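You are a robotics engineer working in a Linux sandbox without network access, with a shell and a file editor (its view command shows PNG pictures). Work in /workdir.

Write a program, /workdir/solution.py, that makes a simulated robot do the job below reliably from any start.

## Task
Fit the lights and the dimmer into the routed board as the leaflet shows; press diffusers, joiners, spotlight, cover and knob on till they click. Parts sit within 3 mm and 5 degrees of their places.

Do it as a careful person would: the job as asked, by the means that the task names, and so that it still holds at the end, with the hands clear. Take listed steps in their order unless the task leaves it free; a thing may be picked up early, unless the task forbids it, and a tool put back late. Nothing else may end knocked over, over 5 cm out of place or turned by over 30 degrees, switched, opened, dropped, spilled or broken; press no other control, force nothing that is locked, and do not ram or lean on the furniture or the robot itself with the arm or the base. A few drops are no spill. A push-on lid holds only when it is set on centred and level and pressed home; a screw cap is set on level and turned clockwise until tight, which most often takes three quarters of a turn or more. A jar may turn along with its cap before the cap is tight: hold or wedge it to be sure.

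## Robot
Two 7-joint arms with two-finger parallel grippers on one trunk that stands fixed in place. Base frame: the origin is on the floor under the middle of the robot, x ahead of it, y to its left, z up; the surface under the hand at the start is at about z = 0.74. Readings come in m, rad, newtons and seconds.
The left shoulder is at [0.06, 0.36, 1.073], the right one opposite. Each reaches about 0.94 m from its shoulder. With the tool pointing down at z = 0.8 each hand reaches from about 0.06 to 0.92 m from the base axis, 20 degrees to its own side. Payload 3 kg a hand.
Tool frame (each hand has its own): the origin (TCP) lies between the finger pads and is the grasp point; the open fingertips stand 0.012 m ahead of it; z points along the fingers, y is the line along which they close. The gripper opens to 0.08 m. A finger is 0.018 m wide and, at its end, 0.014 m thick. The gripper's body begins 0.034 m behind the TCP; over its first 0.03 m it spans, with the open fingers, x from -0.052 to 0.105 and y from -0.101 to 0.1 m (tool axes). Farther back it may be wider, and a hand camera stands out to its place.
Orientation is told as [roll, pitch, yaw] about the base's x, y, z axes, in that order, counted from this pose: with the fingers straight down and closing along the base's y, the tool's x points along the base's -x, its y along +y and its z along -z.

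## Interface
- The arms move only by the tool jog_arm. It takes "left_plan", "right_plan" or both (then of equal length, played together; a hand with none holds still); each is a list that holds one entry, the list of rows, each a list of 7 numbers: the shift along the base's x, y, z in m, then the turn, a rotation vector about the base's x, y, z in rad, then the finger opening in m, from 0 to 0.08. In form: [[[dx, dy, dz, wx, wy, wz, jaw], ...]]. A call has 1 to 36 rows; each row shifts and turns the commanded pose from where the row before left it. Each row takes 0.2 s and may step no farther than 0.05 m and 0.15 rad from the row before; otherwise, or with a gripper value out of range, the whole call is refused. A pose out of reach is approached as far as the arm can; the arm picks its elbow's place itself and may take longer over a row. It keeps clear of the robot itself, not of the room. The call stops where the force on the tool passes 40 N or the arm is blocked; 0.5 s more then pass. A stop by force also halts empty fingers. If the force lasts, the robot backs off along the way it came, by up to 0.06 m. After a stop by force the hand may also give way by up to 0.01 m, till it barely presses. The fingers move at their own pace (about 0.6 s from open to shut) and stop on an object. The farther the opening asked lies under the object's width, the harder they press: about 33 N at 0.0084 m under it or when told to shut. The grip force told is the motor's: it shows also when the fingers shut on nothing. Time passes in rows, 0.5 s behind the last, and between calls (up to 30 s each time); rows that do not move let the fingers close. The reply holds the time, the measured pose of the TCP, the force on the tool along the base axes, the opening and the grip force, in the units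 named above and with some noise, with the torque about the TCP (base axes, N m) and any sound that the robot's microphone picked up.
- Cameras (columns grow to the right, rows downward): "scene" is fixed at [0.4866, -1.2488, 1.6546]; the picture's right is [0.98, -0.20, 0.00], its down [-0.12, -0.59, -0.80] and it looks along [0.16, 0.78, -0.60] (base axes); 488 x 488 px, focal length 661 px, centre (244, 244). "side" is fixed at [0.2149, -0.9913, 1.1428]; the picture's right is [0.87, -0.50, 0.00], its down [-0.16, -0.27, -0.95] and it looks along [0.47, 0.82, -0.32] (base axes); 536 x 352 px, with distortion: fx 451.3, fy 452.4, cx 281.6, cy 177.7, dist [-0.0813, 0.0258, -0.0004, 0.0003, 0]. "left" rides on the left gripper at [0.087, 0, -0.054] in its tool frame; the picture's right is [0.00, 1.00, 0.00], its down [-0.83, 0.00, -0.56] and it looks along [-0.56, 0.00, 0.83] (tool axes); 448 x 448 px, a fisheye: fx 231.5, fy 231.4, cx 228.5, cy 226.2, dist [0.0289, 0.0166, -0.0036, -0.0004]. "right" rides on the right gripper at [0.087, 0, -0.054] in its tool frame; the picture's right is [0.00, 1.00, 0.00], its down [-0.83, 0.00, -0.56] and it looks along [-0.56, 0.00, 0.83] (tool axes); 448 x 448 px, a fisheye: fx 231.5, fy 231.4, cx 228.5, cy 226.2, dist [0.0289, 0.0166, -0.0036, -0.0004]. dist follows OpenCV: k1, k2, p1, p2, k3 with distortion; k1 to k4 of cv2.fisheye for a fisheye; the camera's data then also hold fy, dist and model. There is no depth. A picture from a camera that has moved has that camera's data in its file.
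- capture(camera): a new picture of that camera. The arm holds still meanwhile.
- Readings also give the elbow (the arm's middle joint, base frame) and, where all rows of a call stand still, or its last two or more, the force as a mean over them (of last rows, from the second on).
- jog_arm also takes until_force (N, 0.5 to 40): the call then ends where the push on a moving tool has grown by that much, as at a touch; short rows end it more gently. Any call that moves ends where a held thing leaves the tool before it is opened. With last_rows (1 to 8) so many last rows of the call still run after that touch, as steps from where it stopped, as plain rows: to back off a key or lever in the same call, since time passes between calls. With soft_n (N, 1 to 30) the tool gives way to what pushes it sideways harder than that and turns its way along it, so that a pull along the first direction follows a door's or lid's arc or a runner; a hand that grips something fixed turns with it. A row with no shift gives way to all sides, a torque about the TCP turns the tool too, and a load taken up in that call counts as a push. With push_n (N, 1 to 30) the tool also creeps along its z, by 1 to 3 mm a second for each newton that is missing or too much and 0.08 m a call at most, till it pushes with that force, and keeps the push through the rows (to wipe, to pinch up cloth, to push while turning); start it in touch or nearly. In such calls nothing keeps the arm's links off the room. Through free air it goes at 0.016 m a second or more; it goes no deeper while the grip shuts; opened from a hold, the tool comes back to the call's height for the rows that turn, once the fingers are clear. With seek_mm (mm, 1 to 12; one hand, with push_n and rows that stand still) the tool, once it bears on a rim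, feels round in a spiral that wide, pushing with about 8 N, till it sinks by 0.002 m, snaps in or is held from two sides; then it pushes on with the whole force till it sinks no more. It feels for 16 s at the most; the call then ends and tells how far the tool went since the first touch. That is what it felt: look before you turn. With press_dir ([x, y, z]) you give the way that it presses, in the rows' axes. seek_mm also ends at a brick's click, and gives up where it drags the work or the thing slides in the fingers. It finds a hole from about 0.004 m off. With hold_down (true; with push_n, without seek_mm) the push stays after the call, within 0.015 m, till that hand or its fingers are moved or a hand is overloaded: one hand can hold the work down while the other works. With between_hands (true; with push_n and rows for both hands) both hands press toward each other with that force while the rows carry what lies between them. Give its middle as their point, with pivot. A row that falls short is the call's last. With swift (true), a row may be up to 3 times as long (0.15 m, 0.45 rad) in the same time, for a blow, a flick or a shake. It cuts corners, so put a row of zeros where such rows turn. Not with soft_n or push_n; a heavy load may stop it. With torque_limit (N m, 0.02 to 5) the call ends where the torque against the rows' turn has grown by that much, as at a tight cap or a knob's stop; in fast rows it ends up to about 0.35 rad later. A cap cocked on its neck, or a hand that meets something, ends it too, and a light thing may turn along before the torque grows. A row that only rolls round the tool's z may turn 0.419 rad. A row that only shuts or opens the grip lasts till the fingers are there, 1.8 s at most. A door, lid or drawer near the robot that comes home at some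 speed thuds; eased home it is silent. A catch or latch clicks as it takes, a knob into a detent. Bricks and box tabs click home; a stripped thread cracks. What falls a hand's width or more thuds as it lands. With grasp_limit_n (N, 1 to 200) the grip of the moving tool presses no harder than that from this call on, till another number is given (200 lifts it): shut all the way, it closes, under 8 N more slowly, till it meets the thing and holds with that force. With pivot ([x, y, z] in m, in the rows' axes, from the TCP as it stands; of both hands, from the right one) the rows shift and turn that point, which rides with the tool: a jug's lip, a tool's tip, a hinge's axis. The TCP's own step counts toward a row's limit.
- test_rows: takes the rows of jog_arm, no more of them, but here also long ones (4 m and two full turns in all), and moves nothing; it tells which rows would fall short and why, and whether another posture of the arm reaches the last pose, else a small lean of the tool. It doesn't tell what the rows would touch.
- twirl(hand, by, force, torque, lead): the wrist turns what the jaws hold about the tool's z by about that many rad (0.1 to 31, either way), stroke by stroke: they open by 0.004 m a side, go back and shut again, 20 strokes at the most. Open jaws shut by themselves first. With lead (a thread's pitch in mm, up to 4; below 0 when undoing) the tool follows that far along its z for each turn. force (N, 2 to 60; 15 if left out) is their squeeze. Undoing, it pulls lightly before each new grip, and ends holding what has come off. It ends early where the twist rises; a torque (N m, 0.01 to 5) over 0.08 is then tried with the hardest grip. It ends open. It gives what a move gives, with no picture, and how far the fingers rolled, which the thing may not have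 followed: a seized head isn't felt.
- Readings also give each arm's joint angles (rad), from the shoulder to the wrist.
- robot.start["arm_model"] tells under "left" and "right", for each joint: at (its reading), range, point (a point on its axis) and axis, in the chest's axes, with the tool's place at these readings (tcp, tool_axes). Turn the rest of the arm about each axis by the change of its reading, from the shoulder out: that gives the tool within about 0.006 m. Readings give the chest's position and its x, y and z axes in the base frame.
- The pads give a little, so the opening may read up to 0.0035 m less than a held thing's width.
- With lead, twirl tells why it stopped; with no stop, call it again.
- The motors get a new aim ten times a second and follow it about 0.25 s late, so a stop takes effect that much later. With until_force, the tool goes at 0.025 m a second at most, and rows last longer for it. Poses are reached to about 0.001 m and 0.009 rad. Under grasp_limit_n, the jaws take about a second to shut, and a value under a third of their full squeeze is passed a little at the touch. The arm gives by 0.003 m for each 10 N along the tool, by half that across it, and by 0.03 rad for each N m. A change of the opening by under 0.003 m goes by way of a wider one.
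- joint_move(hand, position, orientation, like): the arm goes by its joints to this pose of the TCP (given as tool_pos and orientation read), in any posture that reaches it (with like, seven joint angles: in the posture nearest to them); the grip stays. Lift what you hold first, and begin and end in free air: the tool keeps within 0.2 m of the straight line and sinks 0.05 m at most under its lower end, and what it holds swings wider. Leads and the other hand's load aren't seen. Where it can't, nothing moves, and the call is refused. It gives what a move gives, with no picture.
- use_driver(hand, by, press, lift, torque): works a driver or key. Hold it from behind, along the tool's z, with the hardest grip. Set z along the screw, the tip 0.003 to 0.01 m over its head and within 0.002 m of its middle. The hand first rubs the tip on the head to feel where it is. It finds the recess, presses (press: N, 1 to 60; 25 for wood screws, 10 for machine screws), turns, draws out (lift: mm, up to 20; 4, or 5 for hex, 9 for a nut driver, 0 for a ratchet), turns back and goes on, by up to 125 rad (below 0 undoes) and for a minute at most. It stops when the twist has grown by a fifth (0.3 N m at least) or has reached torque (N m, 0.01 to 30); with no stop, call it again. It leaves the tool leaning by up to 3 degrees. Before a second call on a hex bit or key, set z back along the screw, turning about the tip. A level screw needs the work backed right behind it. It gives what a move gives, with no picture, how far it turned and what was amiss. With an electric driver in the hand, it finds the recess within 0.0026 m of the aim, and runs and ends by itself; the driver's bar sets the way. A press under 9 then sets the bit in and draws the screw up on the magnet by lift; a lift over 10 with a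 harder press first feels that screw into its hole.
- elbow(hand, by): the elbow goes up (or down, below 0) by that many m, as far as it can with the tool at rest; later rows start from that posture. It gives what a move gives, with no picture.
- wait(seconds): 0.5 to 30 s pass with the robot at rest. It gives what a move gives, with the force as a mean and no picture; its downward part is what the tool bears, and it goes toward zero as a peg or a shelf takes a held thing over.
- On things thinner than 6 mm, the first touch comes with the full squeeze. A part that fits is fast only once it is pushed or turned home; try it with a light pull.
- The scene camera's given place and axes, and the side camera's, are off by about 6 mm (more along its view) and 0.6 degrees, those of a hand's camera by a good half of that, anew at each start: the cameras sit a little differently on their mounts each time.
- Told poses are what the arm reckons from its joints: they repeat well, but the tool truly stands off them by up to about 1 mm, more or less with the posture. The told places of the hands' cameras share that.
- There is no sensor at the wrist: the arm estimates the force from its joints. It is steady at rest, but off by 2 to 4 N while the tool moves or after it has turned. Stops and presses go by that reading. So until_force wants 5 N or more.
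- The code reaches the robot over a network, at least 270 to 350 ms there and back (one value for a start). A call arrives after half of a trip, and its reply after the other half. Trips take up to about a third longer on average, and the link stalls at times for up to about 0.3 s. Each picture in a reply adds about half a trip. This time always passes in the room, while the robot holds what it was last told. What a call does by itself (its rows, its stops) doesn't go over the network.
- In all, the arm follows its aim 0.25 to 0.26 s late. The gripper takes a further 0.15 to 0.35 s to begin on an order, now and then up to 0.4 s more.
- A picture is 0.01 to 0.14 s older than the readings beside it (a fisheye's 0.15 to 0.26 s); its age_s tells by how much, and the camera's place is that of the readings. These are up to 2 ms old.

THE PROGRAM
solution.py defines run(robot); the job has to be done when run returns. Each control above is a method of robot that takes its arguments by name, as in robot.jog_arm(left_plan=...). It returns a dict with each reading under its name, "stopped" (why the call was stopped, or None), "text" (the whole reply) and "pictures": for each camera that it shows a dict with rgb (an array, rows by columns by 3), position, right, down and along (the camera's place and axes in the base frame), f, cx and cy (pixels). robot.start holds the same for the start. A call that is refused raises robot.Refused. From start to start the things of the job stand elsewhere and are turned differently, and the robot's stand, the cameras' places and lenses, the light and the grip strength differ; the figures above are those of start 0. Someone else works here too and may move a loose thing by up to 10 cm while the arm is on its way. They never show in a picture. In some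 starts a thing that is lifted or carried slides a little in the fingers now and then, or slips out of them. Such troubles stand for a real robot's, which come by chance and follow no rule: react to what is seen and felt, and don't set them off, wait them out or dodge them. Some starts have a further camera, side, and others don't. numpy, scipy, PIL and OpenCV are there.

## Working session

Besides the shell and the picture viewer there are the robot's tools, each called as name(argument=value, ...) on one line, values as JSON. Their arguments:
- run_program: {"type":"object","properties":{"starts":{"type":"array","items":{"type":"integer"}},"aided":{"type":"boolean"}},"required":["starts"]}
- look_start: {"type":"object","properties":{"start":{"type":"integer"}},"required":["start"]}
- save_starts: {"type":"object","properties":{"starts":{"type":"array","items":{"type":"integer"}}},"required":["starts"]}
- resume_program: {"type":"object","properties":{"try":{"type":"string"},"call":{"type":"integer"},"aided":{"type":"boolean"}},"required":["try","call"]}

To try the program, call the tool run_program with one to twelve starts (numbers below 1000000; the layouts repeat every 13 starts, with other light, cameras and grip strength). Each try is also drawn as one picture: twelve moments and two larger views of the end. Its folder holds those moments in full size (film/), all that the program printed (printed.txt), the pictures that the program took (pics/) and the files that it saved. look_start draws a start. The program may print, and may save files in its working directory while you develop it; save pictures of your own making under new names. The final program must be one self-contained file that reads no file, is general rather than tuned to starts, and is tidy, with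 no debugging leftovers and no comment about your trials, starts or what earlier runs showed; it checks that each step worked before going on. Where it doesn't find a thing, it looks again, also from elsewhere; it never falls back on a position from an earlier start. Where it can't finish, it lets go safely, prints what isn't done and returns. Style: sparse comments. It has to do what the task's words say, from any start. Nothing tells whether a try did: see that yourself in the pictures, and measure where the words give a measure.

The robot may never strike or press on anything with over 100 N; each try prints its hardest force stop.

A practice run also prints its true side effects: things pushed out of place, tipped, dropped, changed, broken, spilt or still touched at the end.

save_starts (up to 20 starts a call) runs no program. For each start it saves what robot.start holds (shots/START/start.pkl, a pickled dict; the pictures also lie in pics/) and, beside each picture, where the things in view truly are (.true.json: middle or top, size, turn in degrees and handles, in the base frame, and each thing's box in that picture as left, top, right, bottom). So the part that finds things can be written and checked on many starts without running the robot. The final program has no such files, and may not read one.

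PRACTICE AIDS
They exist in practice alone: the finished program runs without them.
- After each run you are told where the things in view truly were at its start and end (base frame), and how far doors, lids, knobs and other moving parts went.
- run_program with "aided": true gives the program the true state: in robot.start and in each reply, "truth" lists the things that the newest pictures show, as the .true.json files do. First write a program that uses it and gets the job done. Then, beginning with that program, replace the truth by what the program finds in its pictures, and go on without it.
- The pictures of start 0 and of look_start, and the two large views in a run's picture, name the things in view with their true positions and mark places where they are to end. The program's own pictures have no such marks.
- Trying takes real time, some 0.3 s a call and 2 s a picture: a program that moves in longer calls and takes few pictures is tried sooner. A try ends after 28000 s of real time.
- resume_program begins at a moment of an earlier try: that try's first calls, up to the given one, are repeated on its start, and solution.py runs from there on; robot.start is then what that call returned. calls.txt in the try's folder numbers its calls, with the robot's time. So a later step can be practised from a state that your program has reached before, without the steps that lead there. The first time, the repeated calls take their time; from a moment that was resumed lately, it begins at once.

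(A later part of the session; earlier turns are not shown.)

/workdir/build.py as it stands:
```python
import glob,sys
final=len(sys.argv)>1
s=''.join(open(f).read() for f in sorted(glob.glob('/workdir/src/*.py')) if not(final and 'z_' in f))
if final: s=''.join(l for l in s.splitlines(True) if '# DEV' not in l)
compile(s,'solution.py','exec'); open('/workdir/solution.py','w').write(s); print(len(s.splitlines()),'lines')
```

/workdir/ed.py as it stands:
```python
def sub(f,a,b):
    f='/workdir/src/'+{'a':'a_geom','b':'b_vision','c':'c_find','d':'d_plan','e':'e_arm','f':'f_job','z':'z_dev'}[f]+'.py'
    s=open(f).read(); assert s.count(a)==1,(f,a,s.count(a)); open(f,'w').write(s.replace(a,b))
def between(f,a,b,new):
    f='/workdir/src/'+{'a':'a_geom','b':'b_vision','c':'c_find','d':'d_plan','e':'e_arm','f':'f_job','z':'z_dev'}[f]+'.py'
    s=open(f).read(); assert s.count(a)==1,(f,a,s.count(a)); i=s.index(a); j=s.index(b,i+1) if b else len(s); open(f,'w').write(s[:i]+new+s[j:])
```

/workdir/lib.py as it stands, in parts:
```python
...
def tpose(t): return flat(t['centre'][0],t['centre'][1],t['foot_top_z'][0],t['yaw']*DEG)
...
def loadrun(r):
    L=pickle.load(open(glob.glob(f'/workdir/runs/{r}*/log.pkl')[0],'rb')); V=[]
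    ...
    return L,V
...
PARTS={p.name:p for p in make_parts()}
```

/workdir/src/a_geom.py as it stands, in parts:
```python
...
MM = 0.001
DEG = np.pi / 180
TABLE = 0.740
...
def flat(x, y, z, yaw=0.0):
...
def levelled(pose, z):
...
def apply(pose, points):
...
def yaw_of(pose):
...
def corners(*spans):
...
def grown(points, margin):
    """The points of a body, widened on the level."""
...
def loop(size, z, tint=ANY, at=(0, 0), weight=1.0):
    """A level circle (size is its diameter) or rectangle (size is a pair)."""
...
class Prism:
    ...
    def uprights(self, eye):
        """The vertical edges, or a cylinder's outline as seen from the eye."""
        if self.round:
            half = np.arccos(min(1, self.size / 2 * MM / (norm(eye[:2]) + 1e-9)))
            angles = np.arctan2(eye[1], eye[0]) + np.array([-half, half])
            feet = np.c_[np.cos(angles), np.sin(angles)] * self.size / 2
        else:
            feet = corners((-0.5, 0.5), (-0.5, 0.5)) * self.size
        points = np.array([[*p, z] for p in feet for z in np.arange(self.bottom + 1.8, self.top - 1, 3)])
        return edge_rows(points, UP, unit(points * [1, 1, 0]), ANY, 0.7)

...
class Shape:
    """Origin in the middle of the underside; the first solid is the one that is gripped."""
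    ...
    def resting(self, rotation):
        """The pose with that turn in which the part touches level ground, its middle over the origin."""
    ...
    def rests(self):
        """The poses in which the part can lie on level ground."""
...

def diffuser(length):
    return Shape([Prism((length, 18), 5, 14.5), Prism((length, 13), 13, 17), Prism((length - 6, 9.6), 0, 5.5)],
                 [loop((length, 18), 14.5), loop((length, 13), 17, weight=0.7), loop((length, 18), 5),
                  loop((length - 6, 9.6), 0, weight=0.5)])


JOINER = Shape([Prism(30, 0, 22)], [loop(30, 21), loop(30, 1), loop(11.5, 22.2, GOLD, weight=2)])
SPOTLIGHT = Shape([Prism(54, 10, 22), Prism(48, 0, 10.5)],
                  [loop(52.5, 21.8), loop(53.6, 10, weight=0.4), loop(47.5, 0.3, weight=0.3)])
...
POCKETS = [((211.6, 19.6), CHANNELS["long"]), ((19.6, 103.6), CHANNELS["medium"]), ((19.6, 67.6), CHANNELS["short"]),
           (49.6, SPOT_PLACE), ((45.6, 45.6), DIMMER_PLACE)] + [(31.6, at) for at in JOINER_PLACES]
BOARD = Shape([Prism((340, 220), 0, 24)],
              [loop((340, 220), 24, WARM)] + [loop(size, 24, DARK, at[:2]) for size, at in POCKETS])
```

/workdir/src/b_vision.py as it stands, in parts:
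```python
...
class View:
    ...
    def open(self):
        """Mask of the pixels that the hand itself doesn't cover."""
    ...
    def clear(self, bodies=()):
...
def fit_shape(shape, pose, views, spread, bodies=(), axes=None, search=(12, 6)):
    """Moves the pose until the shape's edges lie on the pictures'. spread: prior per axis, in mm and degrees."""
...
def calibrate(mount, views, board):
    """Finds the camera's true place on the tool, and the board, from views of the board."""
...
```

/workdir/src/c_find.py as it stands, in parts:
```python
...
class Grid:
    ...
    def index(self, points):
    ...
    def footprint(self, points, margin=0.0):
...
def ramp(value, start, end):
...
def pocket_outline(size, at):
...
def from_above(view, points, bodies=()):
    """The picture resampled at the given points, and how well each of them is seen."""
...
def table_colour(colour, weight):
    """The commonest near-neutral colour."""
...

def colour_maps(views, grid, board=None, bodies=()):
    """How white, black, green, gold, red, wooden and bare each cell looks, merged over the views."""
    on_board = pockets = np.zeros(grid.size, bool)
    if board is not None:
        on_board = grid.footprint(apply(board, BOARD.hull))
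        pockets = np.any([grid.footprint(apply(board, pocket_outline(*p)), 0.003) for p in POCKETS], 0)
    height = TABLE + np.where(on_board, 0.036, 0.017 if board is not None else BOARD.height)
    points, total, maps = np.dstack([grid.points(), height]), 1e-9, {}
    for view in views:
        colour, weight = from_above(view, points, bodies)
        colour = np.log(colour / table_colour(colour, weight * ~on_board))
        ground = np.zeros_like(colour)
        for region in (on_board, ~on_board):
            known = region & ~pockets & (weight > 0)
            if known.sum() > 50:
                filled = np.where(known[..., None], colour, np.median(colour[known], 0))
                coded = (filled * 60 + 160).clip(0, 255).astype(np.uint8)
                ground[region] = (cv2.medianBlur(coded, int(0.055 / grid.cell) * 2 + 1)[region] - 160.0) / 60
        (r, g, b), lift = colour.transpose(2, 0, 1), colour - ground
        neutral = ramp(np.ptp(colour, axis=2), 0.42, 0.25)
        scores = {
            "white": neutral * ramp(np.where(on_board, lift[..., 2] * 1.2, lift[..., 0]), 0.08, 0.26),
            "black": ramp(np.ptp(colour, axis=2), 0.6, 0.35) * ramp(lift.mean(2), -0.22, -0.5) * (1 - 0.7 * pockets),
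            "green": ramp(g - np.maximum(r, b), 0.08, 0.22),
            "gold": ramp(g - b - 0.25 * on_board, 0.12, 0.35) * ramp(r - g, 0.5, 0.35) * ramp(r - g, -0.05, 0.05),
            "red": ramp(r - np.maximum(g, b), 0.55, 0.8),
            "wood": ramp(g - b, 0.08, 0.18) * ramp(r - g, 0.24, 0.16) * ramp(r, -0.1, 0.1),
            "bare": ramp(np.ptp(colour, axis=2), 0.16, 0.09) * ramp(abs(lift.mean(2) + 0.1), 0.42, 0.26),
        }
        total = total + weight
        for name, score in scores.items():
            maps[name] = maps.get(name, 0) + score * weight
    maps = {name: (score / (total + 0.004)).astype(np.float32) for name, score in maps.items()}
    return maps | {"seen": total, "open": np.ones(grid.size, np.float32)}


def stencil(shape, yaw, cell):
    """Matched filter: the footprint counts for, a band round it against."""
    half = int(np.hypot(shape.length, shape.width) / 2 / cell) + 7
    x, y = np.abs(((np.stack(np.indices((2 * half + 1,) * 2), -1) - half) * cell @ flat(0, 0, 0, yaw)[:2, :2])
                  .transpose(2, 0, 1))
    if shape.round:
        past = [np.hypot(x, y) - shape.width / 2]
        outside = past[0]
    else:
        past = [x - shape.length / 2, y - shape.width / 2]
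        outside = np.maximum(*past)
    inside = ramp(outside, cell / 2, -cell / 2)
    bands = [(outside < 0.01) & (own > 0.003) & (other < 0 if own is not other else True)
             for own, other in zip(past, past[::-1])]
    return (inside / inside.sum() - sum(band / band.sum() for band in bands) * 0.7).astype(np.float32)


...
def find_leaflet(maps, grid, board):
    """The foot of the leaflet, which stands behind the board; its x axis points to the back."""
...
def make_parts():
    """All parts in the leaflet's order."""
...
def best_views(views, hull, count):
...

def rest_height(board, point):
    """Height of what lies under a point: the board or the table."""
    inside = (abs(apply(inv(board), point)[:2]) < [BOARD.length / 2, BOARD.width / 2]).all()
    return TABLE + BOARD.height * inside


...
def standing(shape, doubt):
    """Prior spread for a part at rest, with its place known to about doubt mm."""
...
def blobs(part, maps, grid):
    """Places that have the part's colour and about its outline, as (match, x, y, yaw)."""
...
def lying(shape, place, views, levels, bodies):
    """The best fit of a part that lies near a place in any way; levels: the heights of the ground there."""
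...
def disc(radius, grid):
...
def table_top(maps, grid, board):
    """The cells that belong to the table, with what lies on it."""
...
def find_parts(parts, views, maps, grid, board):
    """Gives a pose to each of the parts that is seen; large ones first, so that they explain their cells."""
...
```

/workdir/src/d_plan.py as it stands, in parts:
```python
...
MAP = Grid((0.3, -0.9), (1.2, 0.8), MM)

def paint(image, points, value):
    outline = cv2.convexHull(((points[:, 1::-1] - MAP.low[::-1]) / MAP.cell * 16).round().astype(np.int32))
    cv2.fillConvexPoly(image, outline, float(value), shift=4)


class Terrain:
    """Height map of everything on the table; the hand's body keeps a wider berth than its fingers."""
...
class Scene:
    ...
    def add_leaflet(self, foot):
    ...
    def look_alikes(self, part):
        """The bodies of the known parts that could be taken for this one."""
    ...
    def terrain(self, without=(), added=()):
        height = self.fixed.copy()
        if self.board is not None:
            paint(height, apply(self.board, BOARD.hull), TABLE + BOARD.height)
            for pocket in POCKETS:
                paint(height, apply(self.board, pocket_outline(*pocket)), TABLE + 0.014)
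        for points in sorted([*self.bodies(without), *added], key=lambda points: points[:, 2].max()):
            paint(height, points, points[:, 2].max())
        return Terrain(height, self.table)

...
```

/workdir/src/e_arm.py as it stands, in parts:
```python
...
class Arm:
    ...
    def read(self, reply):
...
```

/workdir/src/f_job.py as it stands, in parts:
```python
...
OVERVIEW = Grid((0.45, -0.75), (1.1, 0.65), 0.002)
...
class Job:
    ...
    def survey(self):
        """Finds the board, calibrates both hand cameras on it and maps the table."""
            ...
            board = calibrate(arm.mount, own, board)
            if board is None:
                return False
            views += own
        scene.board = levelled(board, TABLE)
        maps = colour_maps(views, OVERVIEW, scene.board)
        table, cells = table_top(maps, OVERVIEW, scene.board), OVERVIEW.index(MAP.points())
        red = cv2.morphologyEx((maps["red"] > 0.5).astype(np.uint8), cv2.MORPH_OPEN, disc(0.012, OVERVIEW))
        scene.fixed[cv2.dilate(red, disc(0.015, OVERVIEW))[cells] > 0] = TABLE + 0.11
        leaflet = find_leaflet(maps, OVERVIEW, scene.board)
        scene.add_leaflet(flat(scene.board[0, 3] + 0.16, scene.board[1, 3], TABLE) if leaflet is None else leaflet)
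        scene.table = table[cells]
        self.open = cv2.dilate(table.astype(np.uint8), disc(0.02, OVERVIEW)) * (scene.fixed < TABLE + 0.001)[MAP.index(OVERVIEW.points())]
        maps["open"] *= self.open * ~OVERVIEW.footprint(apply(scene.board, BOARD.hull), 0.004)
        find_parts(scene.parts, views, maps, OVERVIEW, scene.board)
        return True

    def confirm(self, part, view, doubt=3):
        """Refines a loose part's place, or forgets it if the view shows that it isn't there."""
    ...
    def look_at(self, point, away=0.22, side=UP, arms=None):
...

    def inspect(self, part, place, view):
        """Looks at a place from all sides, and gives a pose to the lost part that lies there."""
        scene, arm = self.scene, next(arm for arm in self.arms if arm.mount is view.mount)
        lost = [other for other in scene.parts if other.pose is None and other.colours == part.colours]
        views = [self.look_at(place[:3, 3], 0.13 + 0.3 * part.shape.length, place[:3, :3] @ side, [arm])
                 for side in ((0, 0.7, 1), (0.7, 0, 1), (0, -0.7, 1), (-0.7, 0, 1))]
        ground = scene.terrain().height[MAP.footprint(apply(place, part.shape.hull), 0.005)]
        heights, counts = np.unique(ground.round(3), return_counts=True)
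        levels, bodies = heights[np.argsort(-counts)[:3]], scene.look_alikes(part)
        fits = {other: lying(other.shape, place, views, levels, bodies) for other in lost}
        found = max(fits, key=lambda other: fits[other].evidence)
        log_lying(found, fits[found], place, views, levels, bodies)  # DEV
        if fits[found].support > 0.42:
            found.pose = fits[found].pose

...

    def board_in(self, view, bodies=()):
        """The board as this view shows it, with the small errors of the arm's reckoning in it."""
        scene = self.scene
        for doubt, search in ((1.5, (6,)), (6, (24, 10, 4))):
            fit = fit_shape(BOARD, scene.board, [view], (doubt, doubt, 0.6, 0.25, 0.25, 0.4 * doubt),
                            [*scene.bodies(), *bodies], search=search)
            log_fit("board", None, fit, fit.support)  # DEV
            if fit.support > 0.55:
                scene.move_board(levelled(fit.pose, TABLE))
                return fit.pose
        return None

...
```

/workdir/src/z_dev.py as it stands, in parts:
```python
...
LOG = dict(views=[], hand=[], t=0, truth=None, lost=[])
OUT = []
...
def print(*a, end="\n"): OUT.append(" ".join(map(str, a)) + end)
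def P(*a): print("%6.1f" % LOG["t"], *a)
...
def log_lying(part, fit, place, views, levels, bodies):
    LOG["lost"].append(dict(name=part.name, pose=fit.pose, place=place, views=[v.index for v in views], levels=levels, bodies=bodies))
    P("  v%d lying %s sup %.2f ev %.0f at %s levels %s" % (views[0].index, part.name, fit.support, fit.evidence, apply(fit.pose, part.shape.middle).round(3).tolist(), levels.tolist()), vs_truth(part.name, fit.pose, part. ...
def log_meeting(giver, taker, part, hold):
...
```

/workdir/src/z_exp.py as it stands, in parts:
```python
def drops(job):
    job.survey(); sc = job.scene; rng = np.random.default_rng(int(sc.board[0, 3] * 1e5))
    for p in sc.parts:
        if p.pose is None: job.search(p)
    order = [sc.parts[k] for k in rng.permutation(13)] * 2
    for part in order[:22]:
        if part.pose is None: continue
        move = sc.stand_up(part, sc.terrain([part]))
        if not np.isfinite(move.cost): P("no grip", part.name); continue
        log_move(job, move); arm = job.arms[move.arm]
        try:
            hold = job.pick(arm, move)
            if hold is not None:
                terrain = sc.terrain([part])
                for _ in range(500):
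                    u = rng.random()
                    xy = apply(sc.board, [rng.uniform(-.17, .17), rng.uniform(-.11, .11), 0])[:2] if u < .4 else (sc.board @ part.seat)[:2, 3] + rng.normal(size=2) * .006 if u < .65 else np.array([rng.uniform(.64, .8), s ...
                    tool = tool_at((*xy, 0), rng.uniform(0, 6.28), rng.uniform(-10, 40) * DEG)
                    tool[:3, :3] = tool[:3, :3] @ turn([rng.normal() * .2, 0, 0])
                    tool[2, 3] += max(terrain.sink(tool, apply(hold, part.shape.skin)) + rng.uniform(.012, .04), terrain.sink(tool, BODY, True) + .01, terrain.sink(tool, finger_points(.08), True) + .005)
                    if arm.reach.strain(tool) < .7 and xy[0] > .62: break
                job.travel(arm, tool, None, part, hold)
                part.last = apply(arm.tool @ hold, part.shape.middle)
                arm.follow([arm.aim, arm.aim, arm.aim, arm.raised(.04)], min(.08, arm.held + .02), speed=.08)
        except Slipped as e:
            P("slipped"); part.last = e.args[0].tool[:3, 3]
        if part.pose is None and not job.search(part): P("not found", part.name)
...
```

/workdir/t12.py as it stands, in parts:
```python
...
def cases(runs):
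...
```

View /workdir/v/a.png

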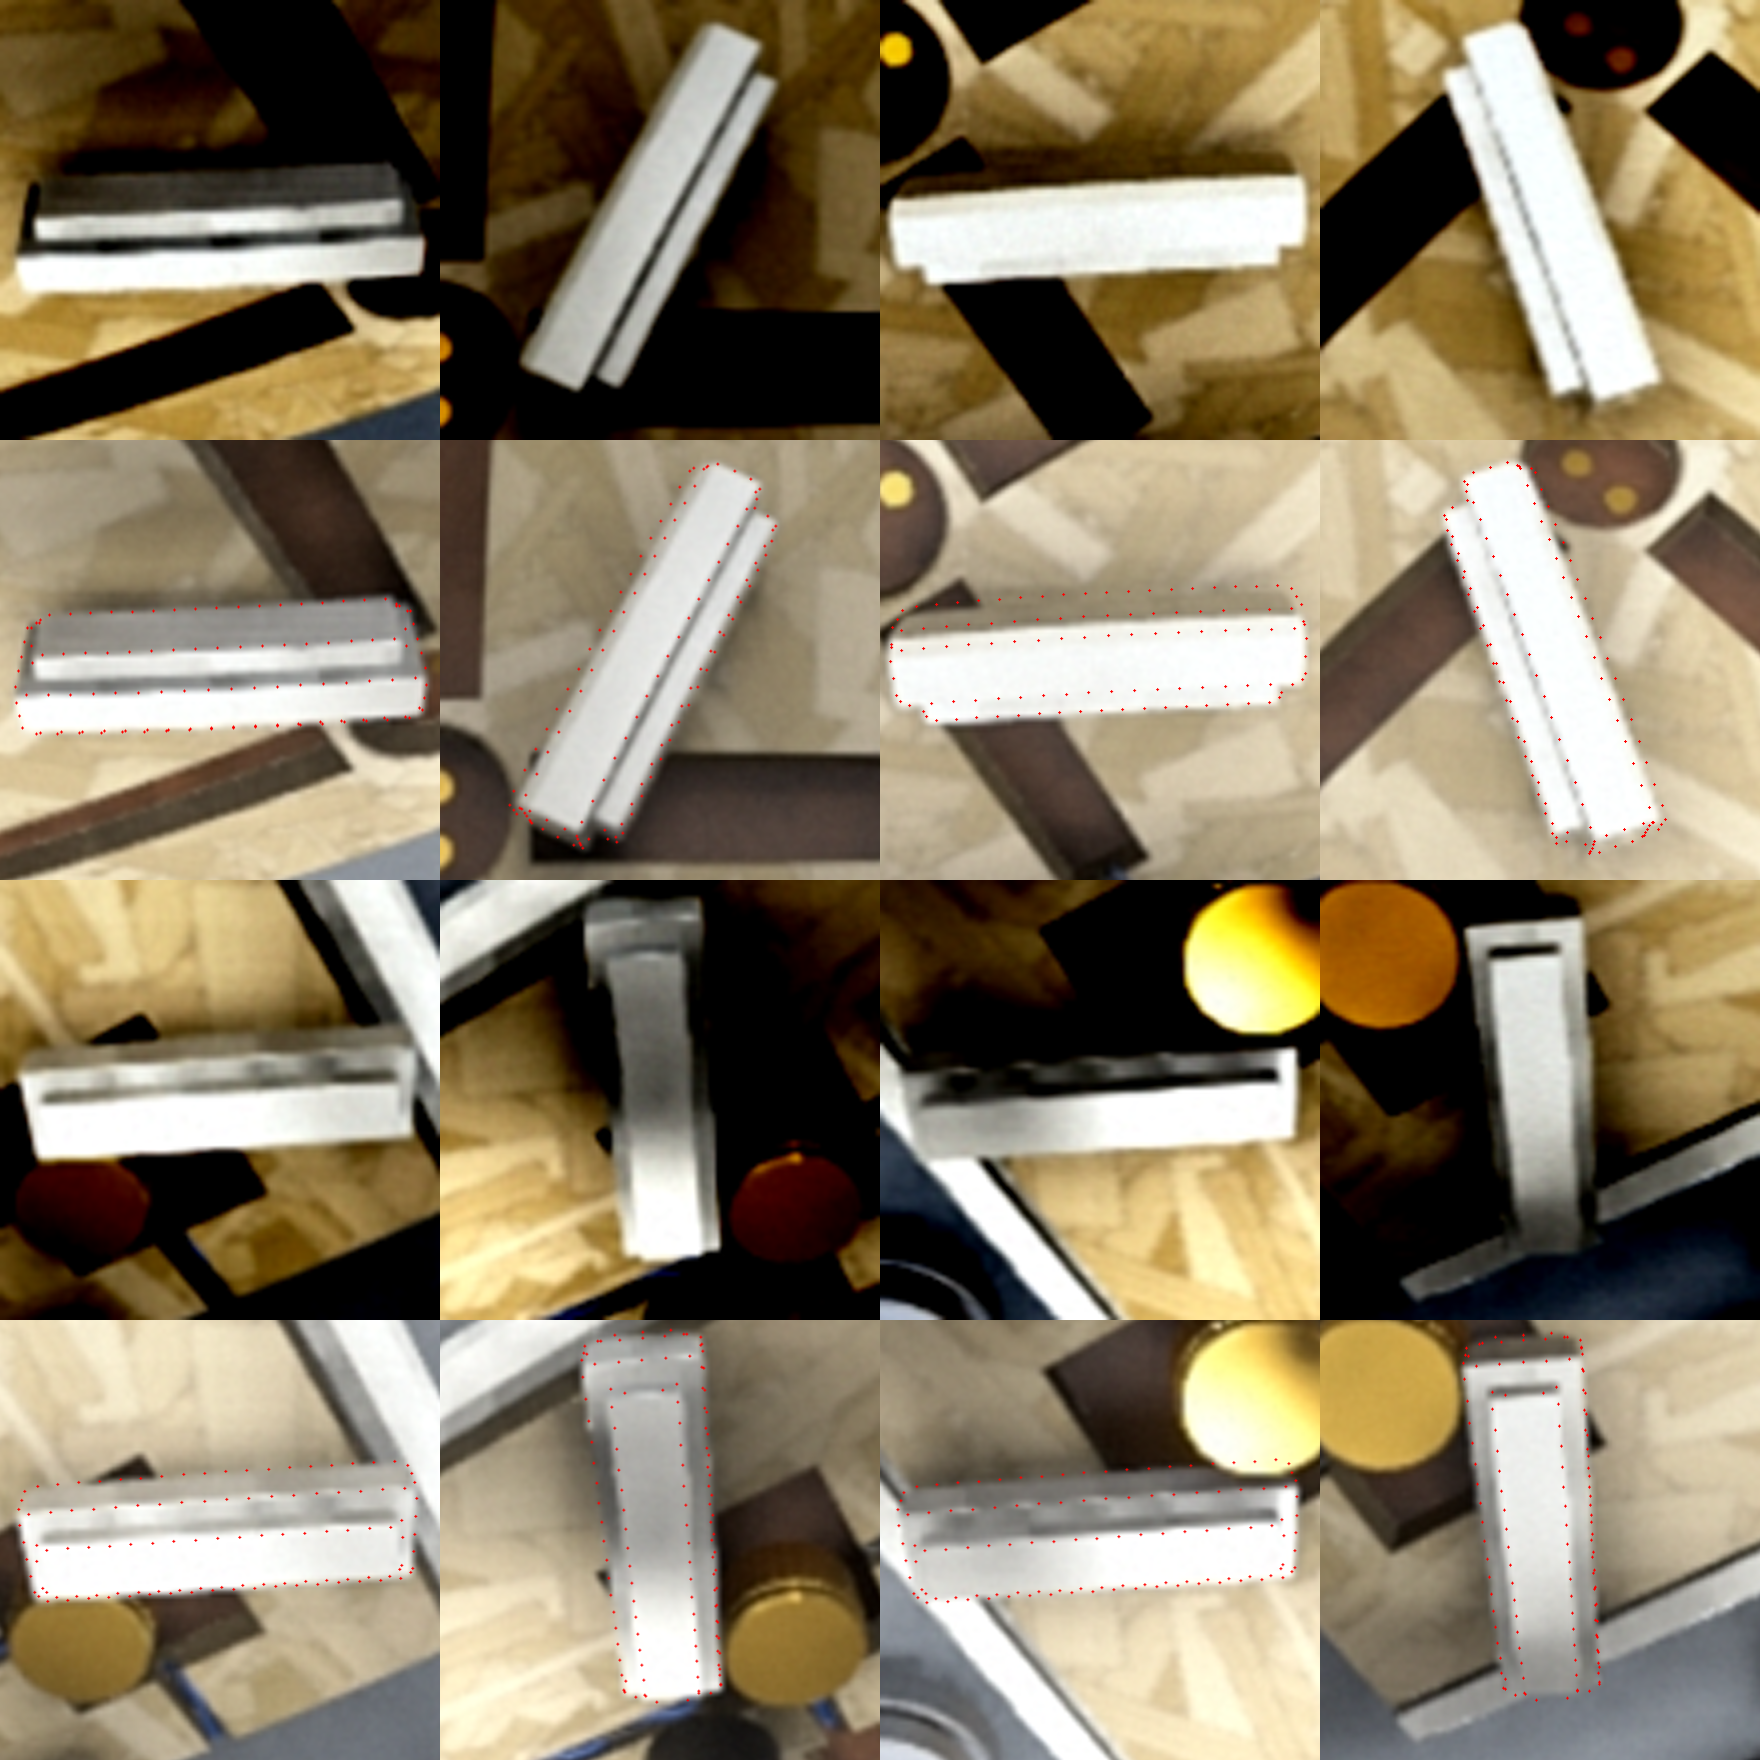

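```bash
cd /workdir && cat > t10.py <<'E'
from t12 import *
def mk(length,x,w=(1,.7,1,.5,.5)):
    bw,b0,b1,cw,c1,tw,tl,ll=x
    return Shape([Prism((length+ll,bw),b0,b1),Prism((length+ll,cw),b1-1.5,c1),Prism((length-tl,tw),0,b0+.5)],
      [loop((length+ll,bw),b1,weight=w[0]),loop((length+ll,cw),c1,weight=w[1]),loop((length+ll,bw),b0,weight=w[2]),loop((length-tl,tw),0,weight=w[3]),loop((length-tl,tw),b0,weight=w[4])])
D=[]
for r,d,vs,p,t,V in cases(['016']):
    if t and 'diffuser' in p.name:
        sh=p.shape; rest=sh.rests()[2 if t['tilt']<100 else 4]
        s2=Shape.__new__(Shape); s2.__dict__=dict(sh.__dict__); s2.rests=lambda:[rest]
        D.append((sh.length/MM,lying(s2,d['place'],vs,d['levels'][:1],d['bodies']).pose,vs))
L,V=loadrun('015')
for k in (8,10):
    i,name,pose=L['lost'][k]; sh=PARTS[name].shape
    pose=flat(*apply(pose,sh.middle)[:2],TABLE)@sh.resting(pose[:3,:3]); vs=[V[i],V[i+1]]
    D.append((sh.length/MM,fit_shape(sh,pose,vs,standing(sh,3),axes=np.eye(4)).pose,vs))
for s in (13,16,19,22):
    S,M,V,T=survey(s); b=tpose([t for t in T if 'board' in t['name']][0])
    calibrate(M['left'],V['left'][1:],b)
    for t in T:
        if 'diffuser' in t['name'] and 'long' not in t['name']:
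            sh=PARTS[t['name']].shape; D.append((sh.length/MM,tpose(t),best_views(V['left'][1:],apply(tpose(t),sh.hull),3)))
def score(x,show=False):
    out=[]
    for l,pose,vs in D:
        sh=mk(l,x); f=fit_shape(sh,pose,vs,(1,1,.5,.1,.1,.3),axes=np.eye(4),search=()); out.append(f.support)
    if show: print(np.array(out))
    return np.mean(out[:5])+.6*np.mean(out[5:])
x=np.array([18,5,14.5,13,17,9.6,6,0.]); best=score(x,1)
for step in (1,.5,.5,.25,.25):
    for k in range(8):
        for sg in (1,-1):
            while True:
                y=x.copy(); y[k]+=sg*step; s=score(y)
                if s>best+1e-3: x,best=y,s
                else: break
    print(x,best)
score(x,1)
E
python t10.py
```

```text
[0.57 0.61 0.69 0.74 0.64 0.66 0.69 0.63 0.61 0.72 0.65 0.7  0.68]Traceback (most recent call last):
  File "/workdir/t10.py", line 34, in <module>
    y=x.copy(); y[k]+=sg*step; s=score(y)
                                 ~~~~~^^^
  File "/workdir/t10.py", line 26, in score
    sh=mk(l,x); f=fit_shape(sh,pose,vs,(1,1,.5,.1,.1,.3),axes=np.eye(4),search=()); out.append(f.support)
                  ~~~~~~~~~^^^^^^^^^^^^^^^^^^^^^^^^^^^^^^^^^^^^^^^^^^^^^^^^^^^^^^^
  File "<string>", line 389, in fit_shape
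  File "<string>", line 331, in edge_profiles
  File "<string>", line 189, in edges
  File "<string>", line 153, in uprights
ValueError: operands could not be broadcast together with shapes (0,) (3,) 
```

```bash
cd /workdir && python - <<'E'
from ed import *
sub('a','points = np.array([[*p, z] for p in feet for z in np.arange(self.bottom + 1.8, self.top - 1, 3)])','points = np.reshape([[*p, z] for p in feet for z in np.arange(self.bottom + 1.8, self.top - 1, 3)], (-1, 3))')
E
python t10.py
```

```text
[0.57 0.61 0.69 0.74 0.64 0.66 0.69 0.63 0.61 0.72 0.65 0.7  0.68]
[18.   6.  14.5 17.  16.  10.6  7.   0. ] 1.179388350048876
[18.   5.5 14.  17.  16.  10.6  7.   0. ] 1.2225131769443165
[18.   5.5 14.  17.  16.  10.6  7.   0. ] 1.2225131769443165
[18.    5.5  14.   17.25 16.   10.6   7.    0.  ] 1.223646771069352
[18.    5.5  14.   17.25 16.   10.6   7.    0.  ] 1.223646771069352
[0.64 0.68 0.77 0.8  0.79 0.89 0.79 0.75 0.8  0.83 0.71 0.92 0.8 ]
```

```bash
cd /workdir && python - <<'E'
from ed import *
between('a','def diffuser(length):','JOINER = Shape','''def diffuser(length):
    tongue = (length - 7, 10.6)
    return Shape([Prism((length, 18), 5.5, 14.5), Prism((length, 15), 13, 16.6), Prism(tongue, 0, 6)],
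                 [loop((length, 18), 14.2, weight=0.6), loop((length, 16.4), 16, weight=0.6), loop((length, 18), 5.5),
                  loop(tongue, 0, weight=0.6), loop(tongue, 5.5, weight=0.6)])


''')
between('c','def colour_maps(','def stencil(','''def colour_maps(views, grid, board=None, bodies=()):
    """How white, black, green, gold, red, wooden and bare each cell looks, merged over the views."""
    on_board = pockets = np.zeros(grid.size, bool)
    if board is not None:
        on_board = grid.footprint(apply(board, BOARD.hull))
        pockets = np.any([grid.footprint(apply(board, pocket_outline(*p)), 0.003) for p in POCKETS], 0)
    height = TABLE + np.where(on_board, 0.036, 0.017 if board is not None else BOARD.height)
    points, total, maps = np.dstack([grid.points(), height]), 1e-9, {}
    for view in views:
        colour, weight = from_above(view, points, bodies)
        if board is not None:
            beside, off_top = (from_above(view, points, [apply(board, body)])[1] > 0
                               for body in (BOARD.hull, pocket_outline((330, 210), (0, 0))))
            weight = weight * np.where(on_board, ~off_top, beside)
        colour = np.log(colour / table_colour(colour, weight * ~on_board))
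        ground = np.zeros_like(colour)
        for region in (on_board, ~on_board):
            known = region & ~pockets & (weight > 0)
            if known.sum() > 50:
                filled = np.where(known[..., None], colour, np.median(colour[known], 0))
                coded = (filled * 60 + 160).clip(0, 255).astype(np.uint8)
                ground[region] = (cv2.medianBlur(coded, int(0.055 / grid.cell) * 2 + 1)[region] - 160.0) / 60
        (r, g, b), lift, hue = colour.transpose(2, 0, 1), colour - ground, np.ptp(colour, axis=2)
        scores = {
            "white": np.where(on_board, ramp(hue, 0.26, 0.16) * ramp(lift[..., 2], -0.4, -0.2),
                              ramp(hue, 0.42, 0.25) * ramp(lift[..., 0], 0.08, 0.26)),
            "black": ramp(hue + 0.2 * pockets, 0.6, 0.35) * ramp(lift.mean(2), -0.22, -0.5),
            "green": ramp(g - np.maximum(r, b), 0.08, 0.22),
            "gold": ramp(g - b - 0.25 * on_board, 0.12, 0.35) * ramp(r - g, 0.5, 0.35) * ramp(r - g, -0.05, 0.05),
            "red": ramp(r - np.maximum(g, b), 0.55, 0.8),
            "wood": ramp(g - b, 0.08, 0.18) * ramp(r - g, 0.24, 0.16) * ramp(r, -0.1, 0.1),
            "bare": ramp(hue, 0.16, 0.09) * ramp(abs(lift.mean(2) + 0.1), 0.42, 0.26),
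        }
        total = total + weight
        for name, score in scores.items():
            maps[name] = maps.get(name, 0) + score * weight
    maps = {name: (score / (total + 0.004)).astype(np.float32) for name, score in maps.items()}
    return maps | {"seen": total, "open": np.ones(grid.size, np.float32)}


''')
sub('c','''def rest_height(board''','''def right_hue(part, pose, views):
    """Whether the pictures have the part's own hue where it would be."""
    inner = apply(pose, 0.4 * part.shape.middle + 0.6 * part.shape.skin)
    samples = [np.log(colour / table_colour(view.rgb + 4, view.open))[weight > 0]
               for view in views for colour, weight in [from_above(view, inner[None])]]
    r, g, b = np.median(np.vstack(samples), 0)
    return {"green": g - max(r, b) > 0.1, "gold": g - b > 0.33}.get(part.colours[0], np.ptp([r, g, b]) < 0.27)


def rest_height(board''')
between('f','    def inspect(','    def board_in(','''    def identify(self, part, place, views):
        """The lost part, this one or one like it, that the views show at a place, and its fit."""
        scene = self.scene
        lost = [part] + [other for other in scene.parts
                         if other.pose is None and other.colours == part.colours and other.shape is not part.shape]
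        ground = scene.terrain(lost).height[MAP.footprint(apply(place, part.shape.hull), 0.005)]
        heights, counts = np.unique(ground.round(3), return_counts=True)
        levels, bodies = heights[np.argsort(-counts)[:3]], scene.look_alikes(part)
        fits = {other: lying(other.shape, place, views, levels, bodies) for other in lost}
        found = max(fits, key=lambda other: fits[other].evidence)
        log_lying(found, fits[found], place, views, levels, bodies)  # DEV
        return found if fits[found].evidence > 0 and right_hue(found, fits[found].pose, views) else None, fits[found]

    def inspect(self, part, place, view):
        """Looks at a place from all sides, and gives a pose to the lost part that lies there."""
        arms = [arm for arm in self.arms if arm.mount is view.mount]
        views = [self.look_at(place[:3, 3], 0.14 + 0.3 * part.shape.length, place[:3, :3] @ side, arms)
                 for side in ((0, 0.7, 1), (0.7, 0, 1), (0, -0.7, 1), (-0.7, 0, 1))]
        found, fit = self.identify(part, place, views)
        if found and fit.support > 0.4:
            found.pose = fit.pose

    def search(self, part):
        """Looks for a part, first where it was last, then all over the table."""
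        scene = self.scene
        untried = self.open * scene.table[MAP.index(OVERVIEW.points())]
        points = corners((0.64, 0.82), scene.board[1, 3] + np.array([-0.45, -0.28, 0, 0.24, 0.38]), (TABLE,))
        last = points[8 if part.shape.slim else 1] if part.last is None else part.last
        for point in [last, *sorted(points, key=lambda point: norm(point - last))]:
            view = self.look_at(np.r_[point[:2], TABLE])
            for other in scene.known():
                if not other.seated and norm(other.centre - point) < 0.15:
                    self.confirm(other, view)
            maps = colour_maps([view], OVERVIEW, scene.board, scene.look_alikes(part))
            maps["open"] *= untried * (maps["seen"] > 0.1)
            places = [flat(x, y, rest_height(scene.board, (x, y, 0)) + 0.01, yaw)
                      for _, x, y, yaw in blobs(part, maps, OVERVIEW)]
            hopes = [(fit.evidence, k) for k, place in enumerate(places)
                     for found, fit in [self.identify(part, place, [view])] if found]
            for _, k in sorted(hopes, reverse=True)[:2]:
                self.inspect(part, places[k], view)
                if part.pose is not None:
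                    return True
                untried[OVERVIEW.footprint(apply(places[k], part.shape.hull))] = 0
        return False

''')
sub('f','''        scene.fixed[cv2.dilate(red, disc(0.015, OVERVIEW))[cells] > 0] = TABLE + 0.11
''','''        rig = np.maximum.accumulate(red[:, ::-1], 1)[:, ::-1] * (OVERVIEW.points()[..., 1] < board[1, 3] - 0.3)
        scene.fixed[cv2.dilate(rig.astype(np.uint8), disc(0.015, OVERVIEW))[cells] > 0] = TABLE + 0.13
''')
sub('d','''        for points in sorted([*self.bodies(without), *added], key''','''        unsure = [grown(np.array([[*part.last[:2], rest_height(self.board, part.last) + 0.04]]), 0.09)
                  for part in self.parts if part.pose is None and part.last is not None and part not in without]
        for points in sorted([*self.bodies(without), *added, *unsure], key''')
sub('d','''def paint(image, points, value):
    outline = cv2.convexHull(((points[:, 1::-1] - MAP.low[::-1]) / MAP.cell * 16).round().astype(np.int32))
    cv2.fillConvexPoly(image, outline, float(value), shift=4)
''','''def paint(image, points, value):
    outline = cv2.convexHull(((points[:, 1::-1] - MAP.low[::-1]) / MAP.cell * 16).round().astype(np.int32))
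    cv2.fillConvexPoly(image, outline, float(value), shift=4)
''')
sub('d','''            paint(height, points, points[:, 2].max())
        return Terrain(height, self.table)''','''            paint(height, points, points[:, 2].max())
        return Terrain(np.maximum(height, self.fixed * (self.fixed > TABLE + 0.001)), self.table)''')
sub('z','''    LOG["lost"].append(dict(''','''    if len(views) == 1: return P("     blob", part.name, place[:2, 3].round(3).tolist(), "sup %.2f ev %.0f" % (fit.support, fit.evidence), fit.evidence > 0 and right_hue(part, fit.pose, views))
    LOG["lost"].append(dict(''')
sub('z','levels.tolist())','levels.astype(float).round(3).tolist())')
s=open('src/z_exp.py').read()
s=s.replace('order = [sc.parts[k] for k in rng.permutation(13)] * 2','order = [sc.parts[k] for k in (5, 4, 3, 9, 5, 2, 4, 12, 5, 9, 1, 3, 10, 4, 5, 11, 9, 3, 2, 12, 4, 6, 5, 9, 10, 11)]').replace('order[:22]','order')
open('src/z_exp.py','w').write(s)
E
cat > t5.py <<'E'
from lib import *
import sys
for s in map(int,sys.argv[1:]):
    S,M,V,T=survey(s); b=tpose([t for t in T if 'board' in t['name']][0])
    for h in M: B=calibrate(M[h],V[h][1:],b)
    B=levelled(B,TABLE); vs=V['left'][1:]+V['right'][1:]; g=OVERVIEW
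    m=colour_maps(vs,g,B); lf=find_leaflet(m,g,B); top=table_top(m,g,B)
    m['open']*=cv2.dilate(top.astype(np.uint8),disc(0.02,g))*~g.footprint(apply(B,BOARD.hull),0.004)
    sc=Scene([]); sc.add_leaflet(lf); m['open']*=(sc.fixed<TABLE+.001)[MAP.index(g.points())]
    OUT.clear(); ps=make_parts(); 
    import builtins; print=lambda *a,end='\n': OUT.append(a[1]); find_parts(ps,vs,m,g,B); print=_print
    err=[min(norm(p.pose[:2,3]-t['centre'][:2]) for t in T if t['name'].endswith(p.name))*1e3 if p.pose is not None else 99 for p in ps]
    print(s,'leaflet',lf[:2,3].round(3).tolist(),'%.0f'%(yaw_of(lf)/DEG),'minq',min(OUT),'maxerr %.1f'%max(err),[p.name for p,e in zip(ps,err) if e>2])
E
python t5.py 13 14 15 16 17 18 19 20 21 22 23 24 25; python build.py
```

```text
long light bar 0.71; long diffuser 0.84; medium light bar 0.69; medium diffuser 0.84; short light bar 0.7; short diffuser 0.73; spotlight 0.77; dimmer cover 0.58; dimmer module 0.63; joiner 0.83; joiner 0.81; joiner 0.74; dimmer knob 0.84; 2023 linesTraceback (most recent call last):
  File "/workdir/t5.py", line 11, in <module>
    import builtins; print=lambda *a,end='\n': OUT.append(a[1]); find_parts(ps,vs,m,g,B); print=_print
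                                                                                                ^^^^^^
NameError: name '_print' is not defined. Did you mean: 'print'?
```

```bash
cd /workdir && sed -i "s/    import builtins; print=.*/    find_parts(ps,vs,m,g,B); print()/; s/'minq',min(OUT),//" t5.py && python t5.py 13 14 15 16 17 18 19 20 21 22 23 24 25 | sed 's/ light bar/B/g; s/ diffuser/D/g; s/dimmer //g'
```

```text
longB 0.71; longD 0.84; mediumB 0.69; mediumD 0.84; shortB 0.7; shortD 0.73; spotlight 0.77; cover 0.58; module 0.63; joiner 0.83; joiner 0.81; joiner 0.74; knob 0.84; 
13 leaflet [0.942, -0.236] 10 maxerr 1.5 []
longB 0.7; longD 0.74; mediumB 0.78; mediumD 0.65; shortB 0.73; shortD 0.6; spotlight 0.79; cover 0.91; module 0.79; joiner 0.83; joiner 0.82; joiner 0.81; knob 0.6; 
14 leaflet [0.934, -0.002] 0 maxerr 1.7 []
longB 0.68; longD 0.78; mediumB 0.75; mediumD 0.73; shortB 0.79; shortD 0.65; spotlight 0.81; cover 0.64; module 0.67; joiner 0.77; joiner 0.76; joiner 0.65; knob 0.77; 
15 leaflet [0.93, -0.048] 0 maxerr 2.0 []
longB 0.68; longD 0.66; mediumB 0.7; mediumD 0.67; shortB 0.77; shortD 0.77; spotlight 0.81; cover 0.77; module 0.8; joiner 0.82; joiner 0.81; joiner 0.77; knob 0.72; 
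16 leaflet [0.938, 0.094] 0 maxerr 0.8 []
longB 0.74; longD 0.79; mediumB 0.81; mediumD 0.71; shortB 0.8; shortD 0.6; spotlight 0.75; cover 0.8; module 0.79; joiner 0.79; joiner 0.79; joiner 0.76; knob 0.69; 
17 leaflet [0.938, -0.086] 0 maxerr 1.0 []
longB 0.67; longD 0.65; mediumB 0.71; mediumD 0.64; shortB 0.7; shortD 0.69; spotlight 0.77; cover 0.7; module 0.75; joiner 0.83; joiner 0.78; joiner 0.3; knob 0.69; 
18 leaflet [0.946, -0.036] -10 maxerr 99.0 ['joiner']
longB 0.79; longD 0.81; mediumB 0.78; mediumD 0.83; shortB 0.78; shortD 0.68; spotlight 0.79; cover 0.7; module 0.76; joiner 0.84; joiner 0.79; joiner 0.78; knob 0.69; 
19 leaflet [0.916, -0.08] -12 maxerr 1.1 []
longB 0.74; longD 0.78; mediumB 0.81; mediumD 0.84; shortB 0.78; shortD 0.61; spotlight 0.82; cover 0.5; module 0.73; joiner 0.83; joiner 0.8; joiner 0.69; knob 0.63; 
20 leaflet [0.932, -0.066] 8 maxerr 0.9 []
longB 0.75; longD 0.76; mediumB 0.81; mediumD 0.64; shortB 0.79; shortD 0.6; spotlight 0.83; cover 0.68; module 0.8; joiner 0.83; joiner 0.77; joiner 0.77; knob 0.77; 
21 leaflet [0.962, -0.028] 14 maxerr 1.1 []
longB 0.74; longD 0.78; mediumB 0.79; mediumD 0.83; shortB 0.79; shortD 0.78; spotlight 0.78; cover 0.89; module 0.71; joiner 0.82; joiner 0.8; joiner 0.6; knob 0.77; 
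22 leaflet [0.936, 0.13] -10 maxerr 1.2 []
longB 0.81; longD 0.8; mediumB 0.8; mediumD 0.82; shortB 0.81; shortD 0.75; spotlight 0.82; cover 0.72; module 0.76; joiner 0.77; joiner 0.54; joiner 0.57; knob 0.81; 
23 leaflet [0.95, 0.07] -4 maxerr 1.5 []
longB 0.73; longD 0.82; mediumB 0.69; mediumD 0.68; shortB 0.72; shortD 0.82; spotlight 0.75; cover 0.73; module 0.62; joiner 0.83; joiner 0.35; joiner 0.32; knob 0.75; 
24 leaflet [0.93, -0.078] 0 maxerr 99.0 ['joiner', 'joiner']
longB 0.72; longD 0.81; mediumB 0.74; mediumD 0.63; shortB 0.77; shortD 0.66; spotlight 0.84; cover 0.79; module 0.73; joiner 0.85; joiner 0.82; joiner 0.74; knob 0.75; 
25 leaflet [0.96, -0.014] 12 maxerr 1.2 []
```

run_program(starts=[32], aided=true)

```text
start 32: the program ran to its end; ended at 1373 s after 459 calls; force stops 0; side effects: none; picture: runs/017_start32/film.png
truly, at the start (base frame, m): routed board middle [0.76, -0.05, 0.752], turned -90.0 degrees; long light bar middle [0.933, 0.252, 0.748], turned -90.0 degrees; medium light bar middle [0.672, 0.329, 0.748], turned 7.0 degrees; short light bar middle [0.732, 0.173, 0.748], turned -148.0 degrees; dimmer module middle [0.596, 0.038, 0.759], turned 103.0 degrees; long diffuser middle [0.735, 0.225, 0.748], turned 1.0 degrees; medium diffuser middle [0.788, 0.345, 0.748], turned 139.0 degrees; short diffuser middle [0.861, 0.176, 0.748], turned 16.0 degrees; round joiner middle [0.738, -0.518, 0.751], turned -34.0 degrees; round joiner middle [0.933, -0.388, 0.751], turned 23.0 degrees; round joiner middle [0.722, -0.286, 0.751], turned -55.0 degrees; round spotlight middle [0.65, -0.467, 0.751], turned -85.0 degrees; dimmer cover middle [0.759, -0.419, 0.747], turned -167.0 degrees; dimmer knob middle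 [0.779, -0.353, 0.749], turned -17.0 degrees
truly, at the end (base frame, m): routed board middle [0.76, -0.05, 0.752], turned -90.0 degrees; long light bar middle [0.933, 0.252, 0.748], turned -90.0 degrees; medium light bar middle [0.676, 0.146, 0.764], turned 81.0 degrees; short light bar middle [0.731, 0.174, 0.748], turned -145.0 degrees; dimmer module middle [0.661, 0.327, 0.759], turned -61.0 degrees; long diffuser middle [0.655, -0.435, 0.749], turned -86.0 degrees; medium diffuser middle [0.736, -0.076, 0.773], turned -115.0 degrees; short diffuser middle [0.79, 0.074, 0.769], turned 176.0 degrees; round joiner middle [0.784, -0.107, 0.775], turned 51.0 degrees; round joiner middle [0.933, -0.388, 0.751], turned 23.0 degrees; round joiner middle [0.722, -0.285, 0.751], turned -54.0 degrees; round spotlight middle [0.845, -0.009, 0.775], turned -177.0 degrees; dimmer cover middle [0.72, -0.329, 0.747], turned -163.0 degrees; dimmer knob middle [0.744, -0.155, 0.773], turned 117.0 degrees; red plug middle [0.75, -0.625, 0.747], turned 90.0 degrees; black plug middle [0.658, -0.645, 0.747], turned 90.0 degrees
 355.2    [right] stopped in row 9 (right hand): the force on the tool changed by as much as was asked; the  ["stopped in row 9 (right hand): the force on the tool changed by as much as was asked; the commanded pose now lies on the row's line, as far along as the tool go"] [0.736, -0.081, 0.793] F [-1.6 -0.7  0.7]
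```

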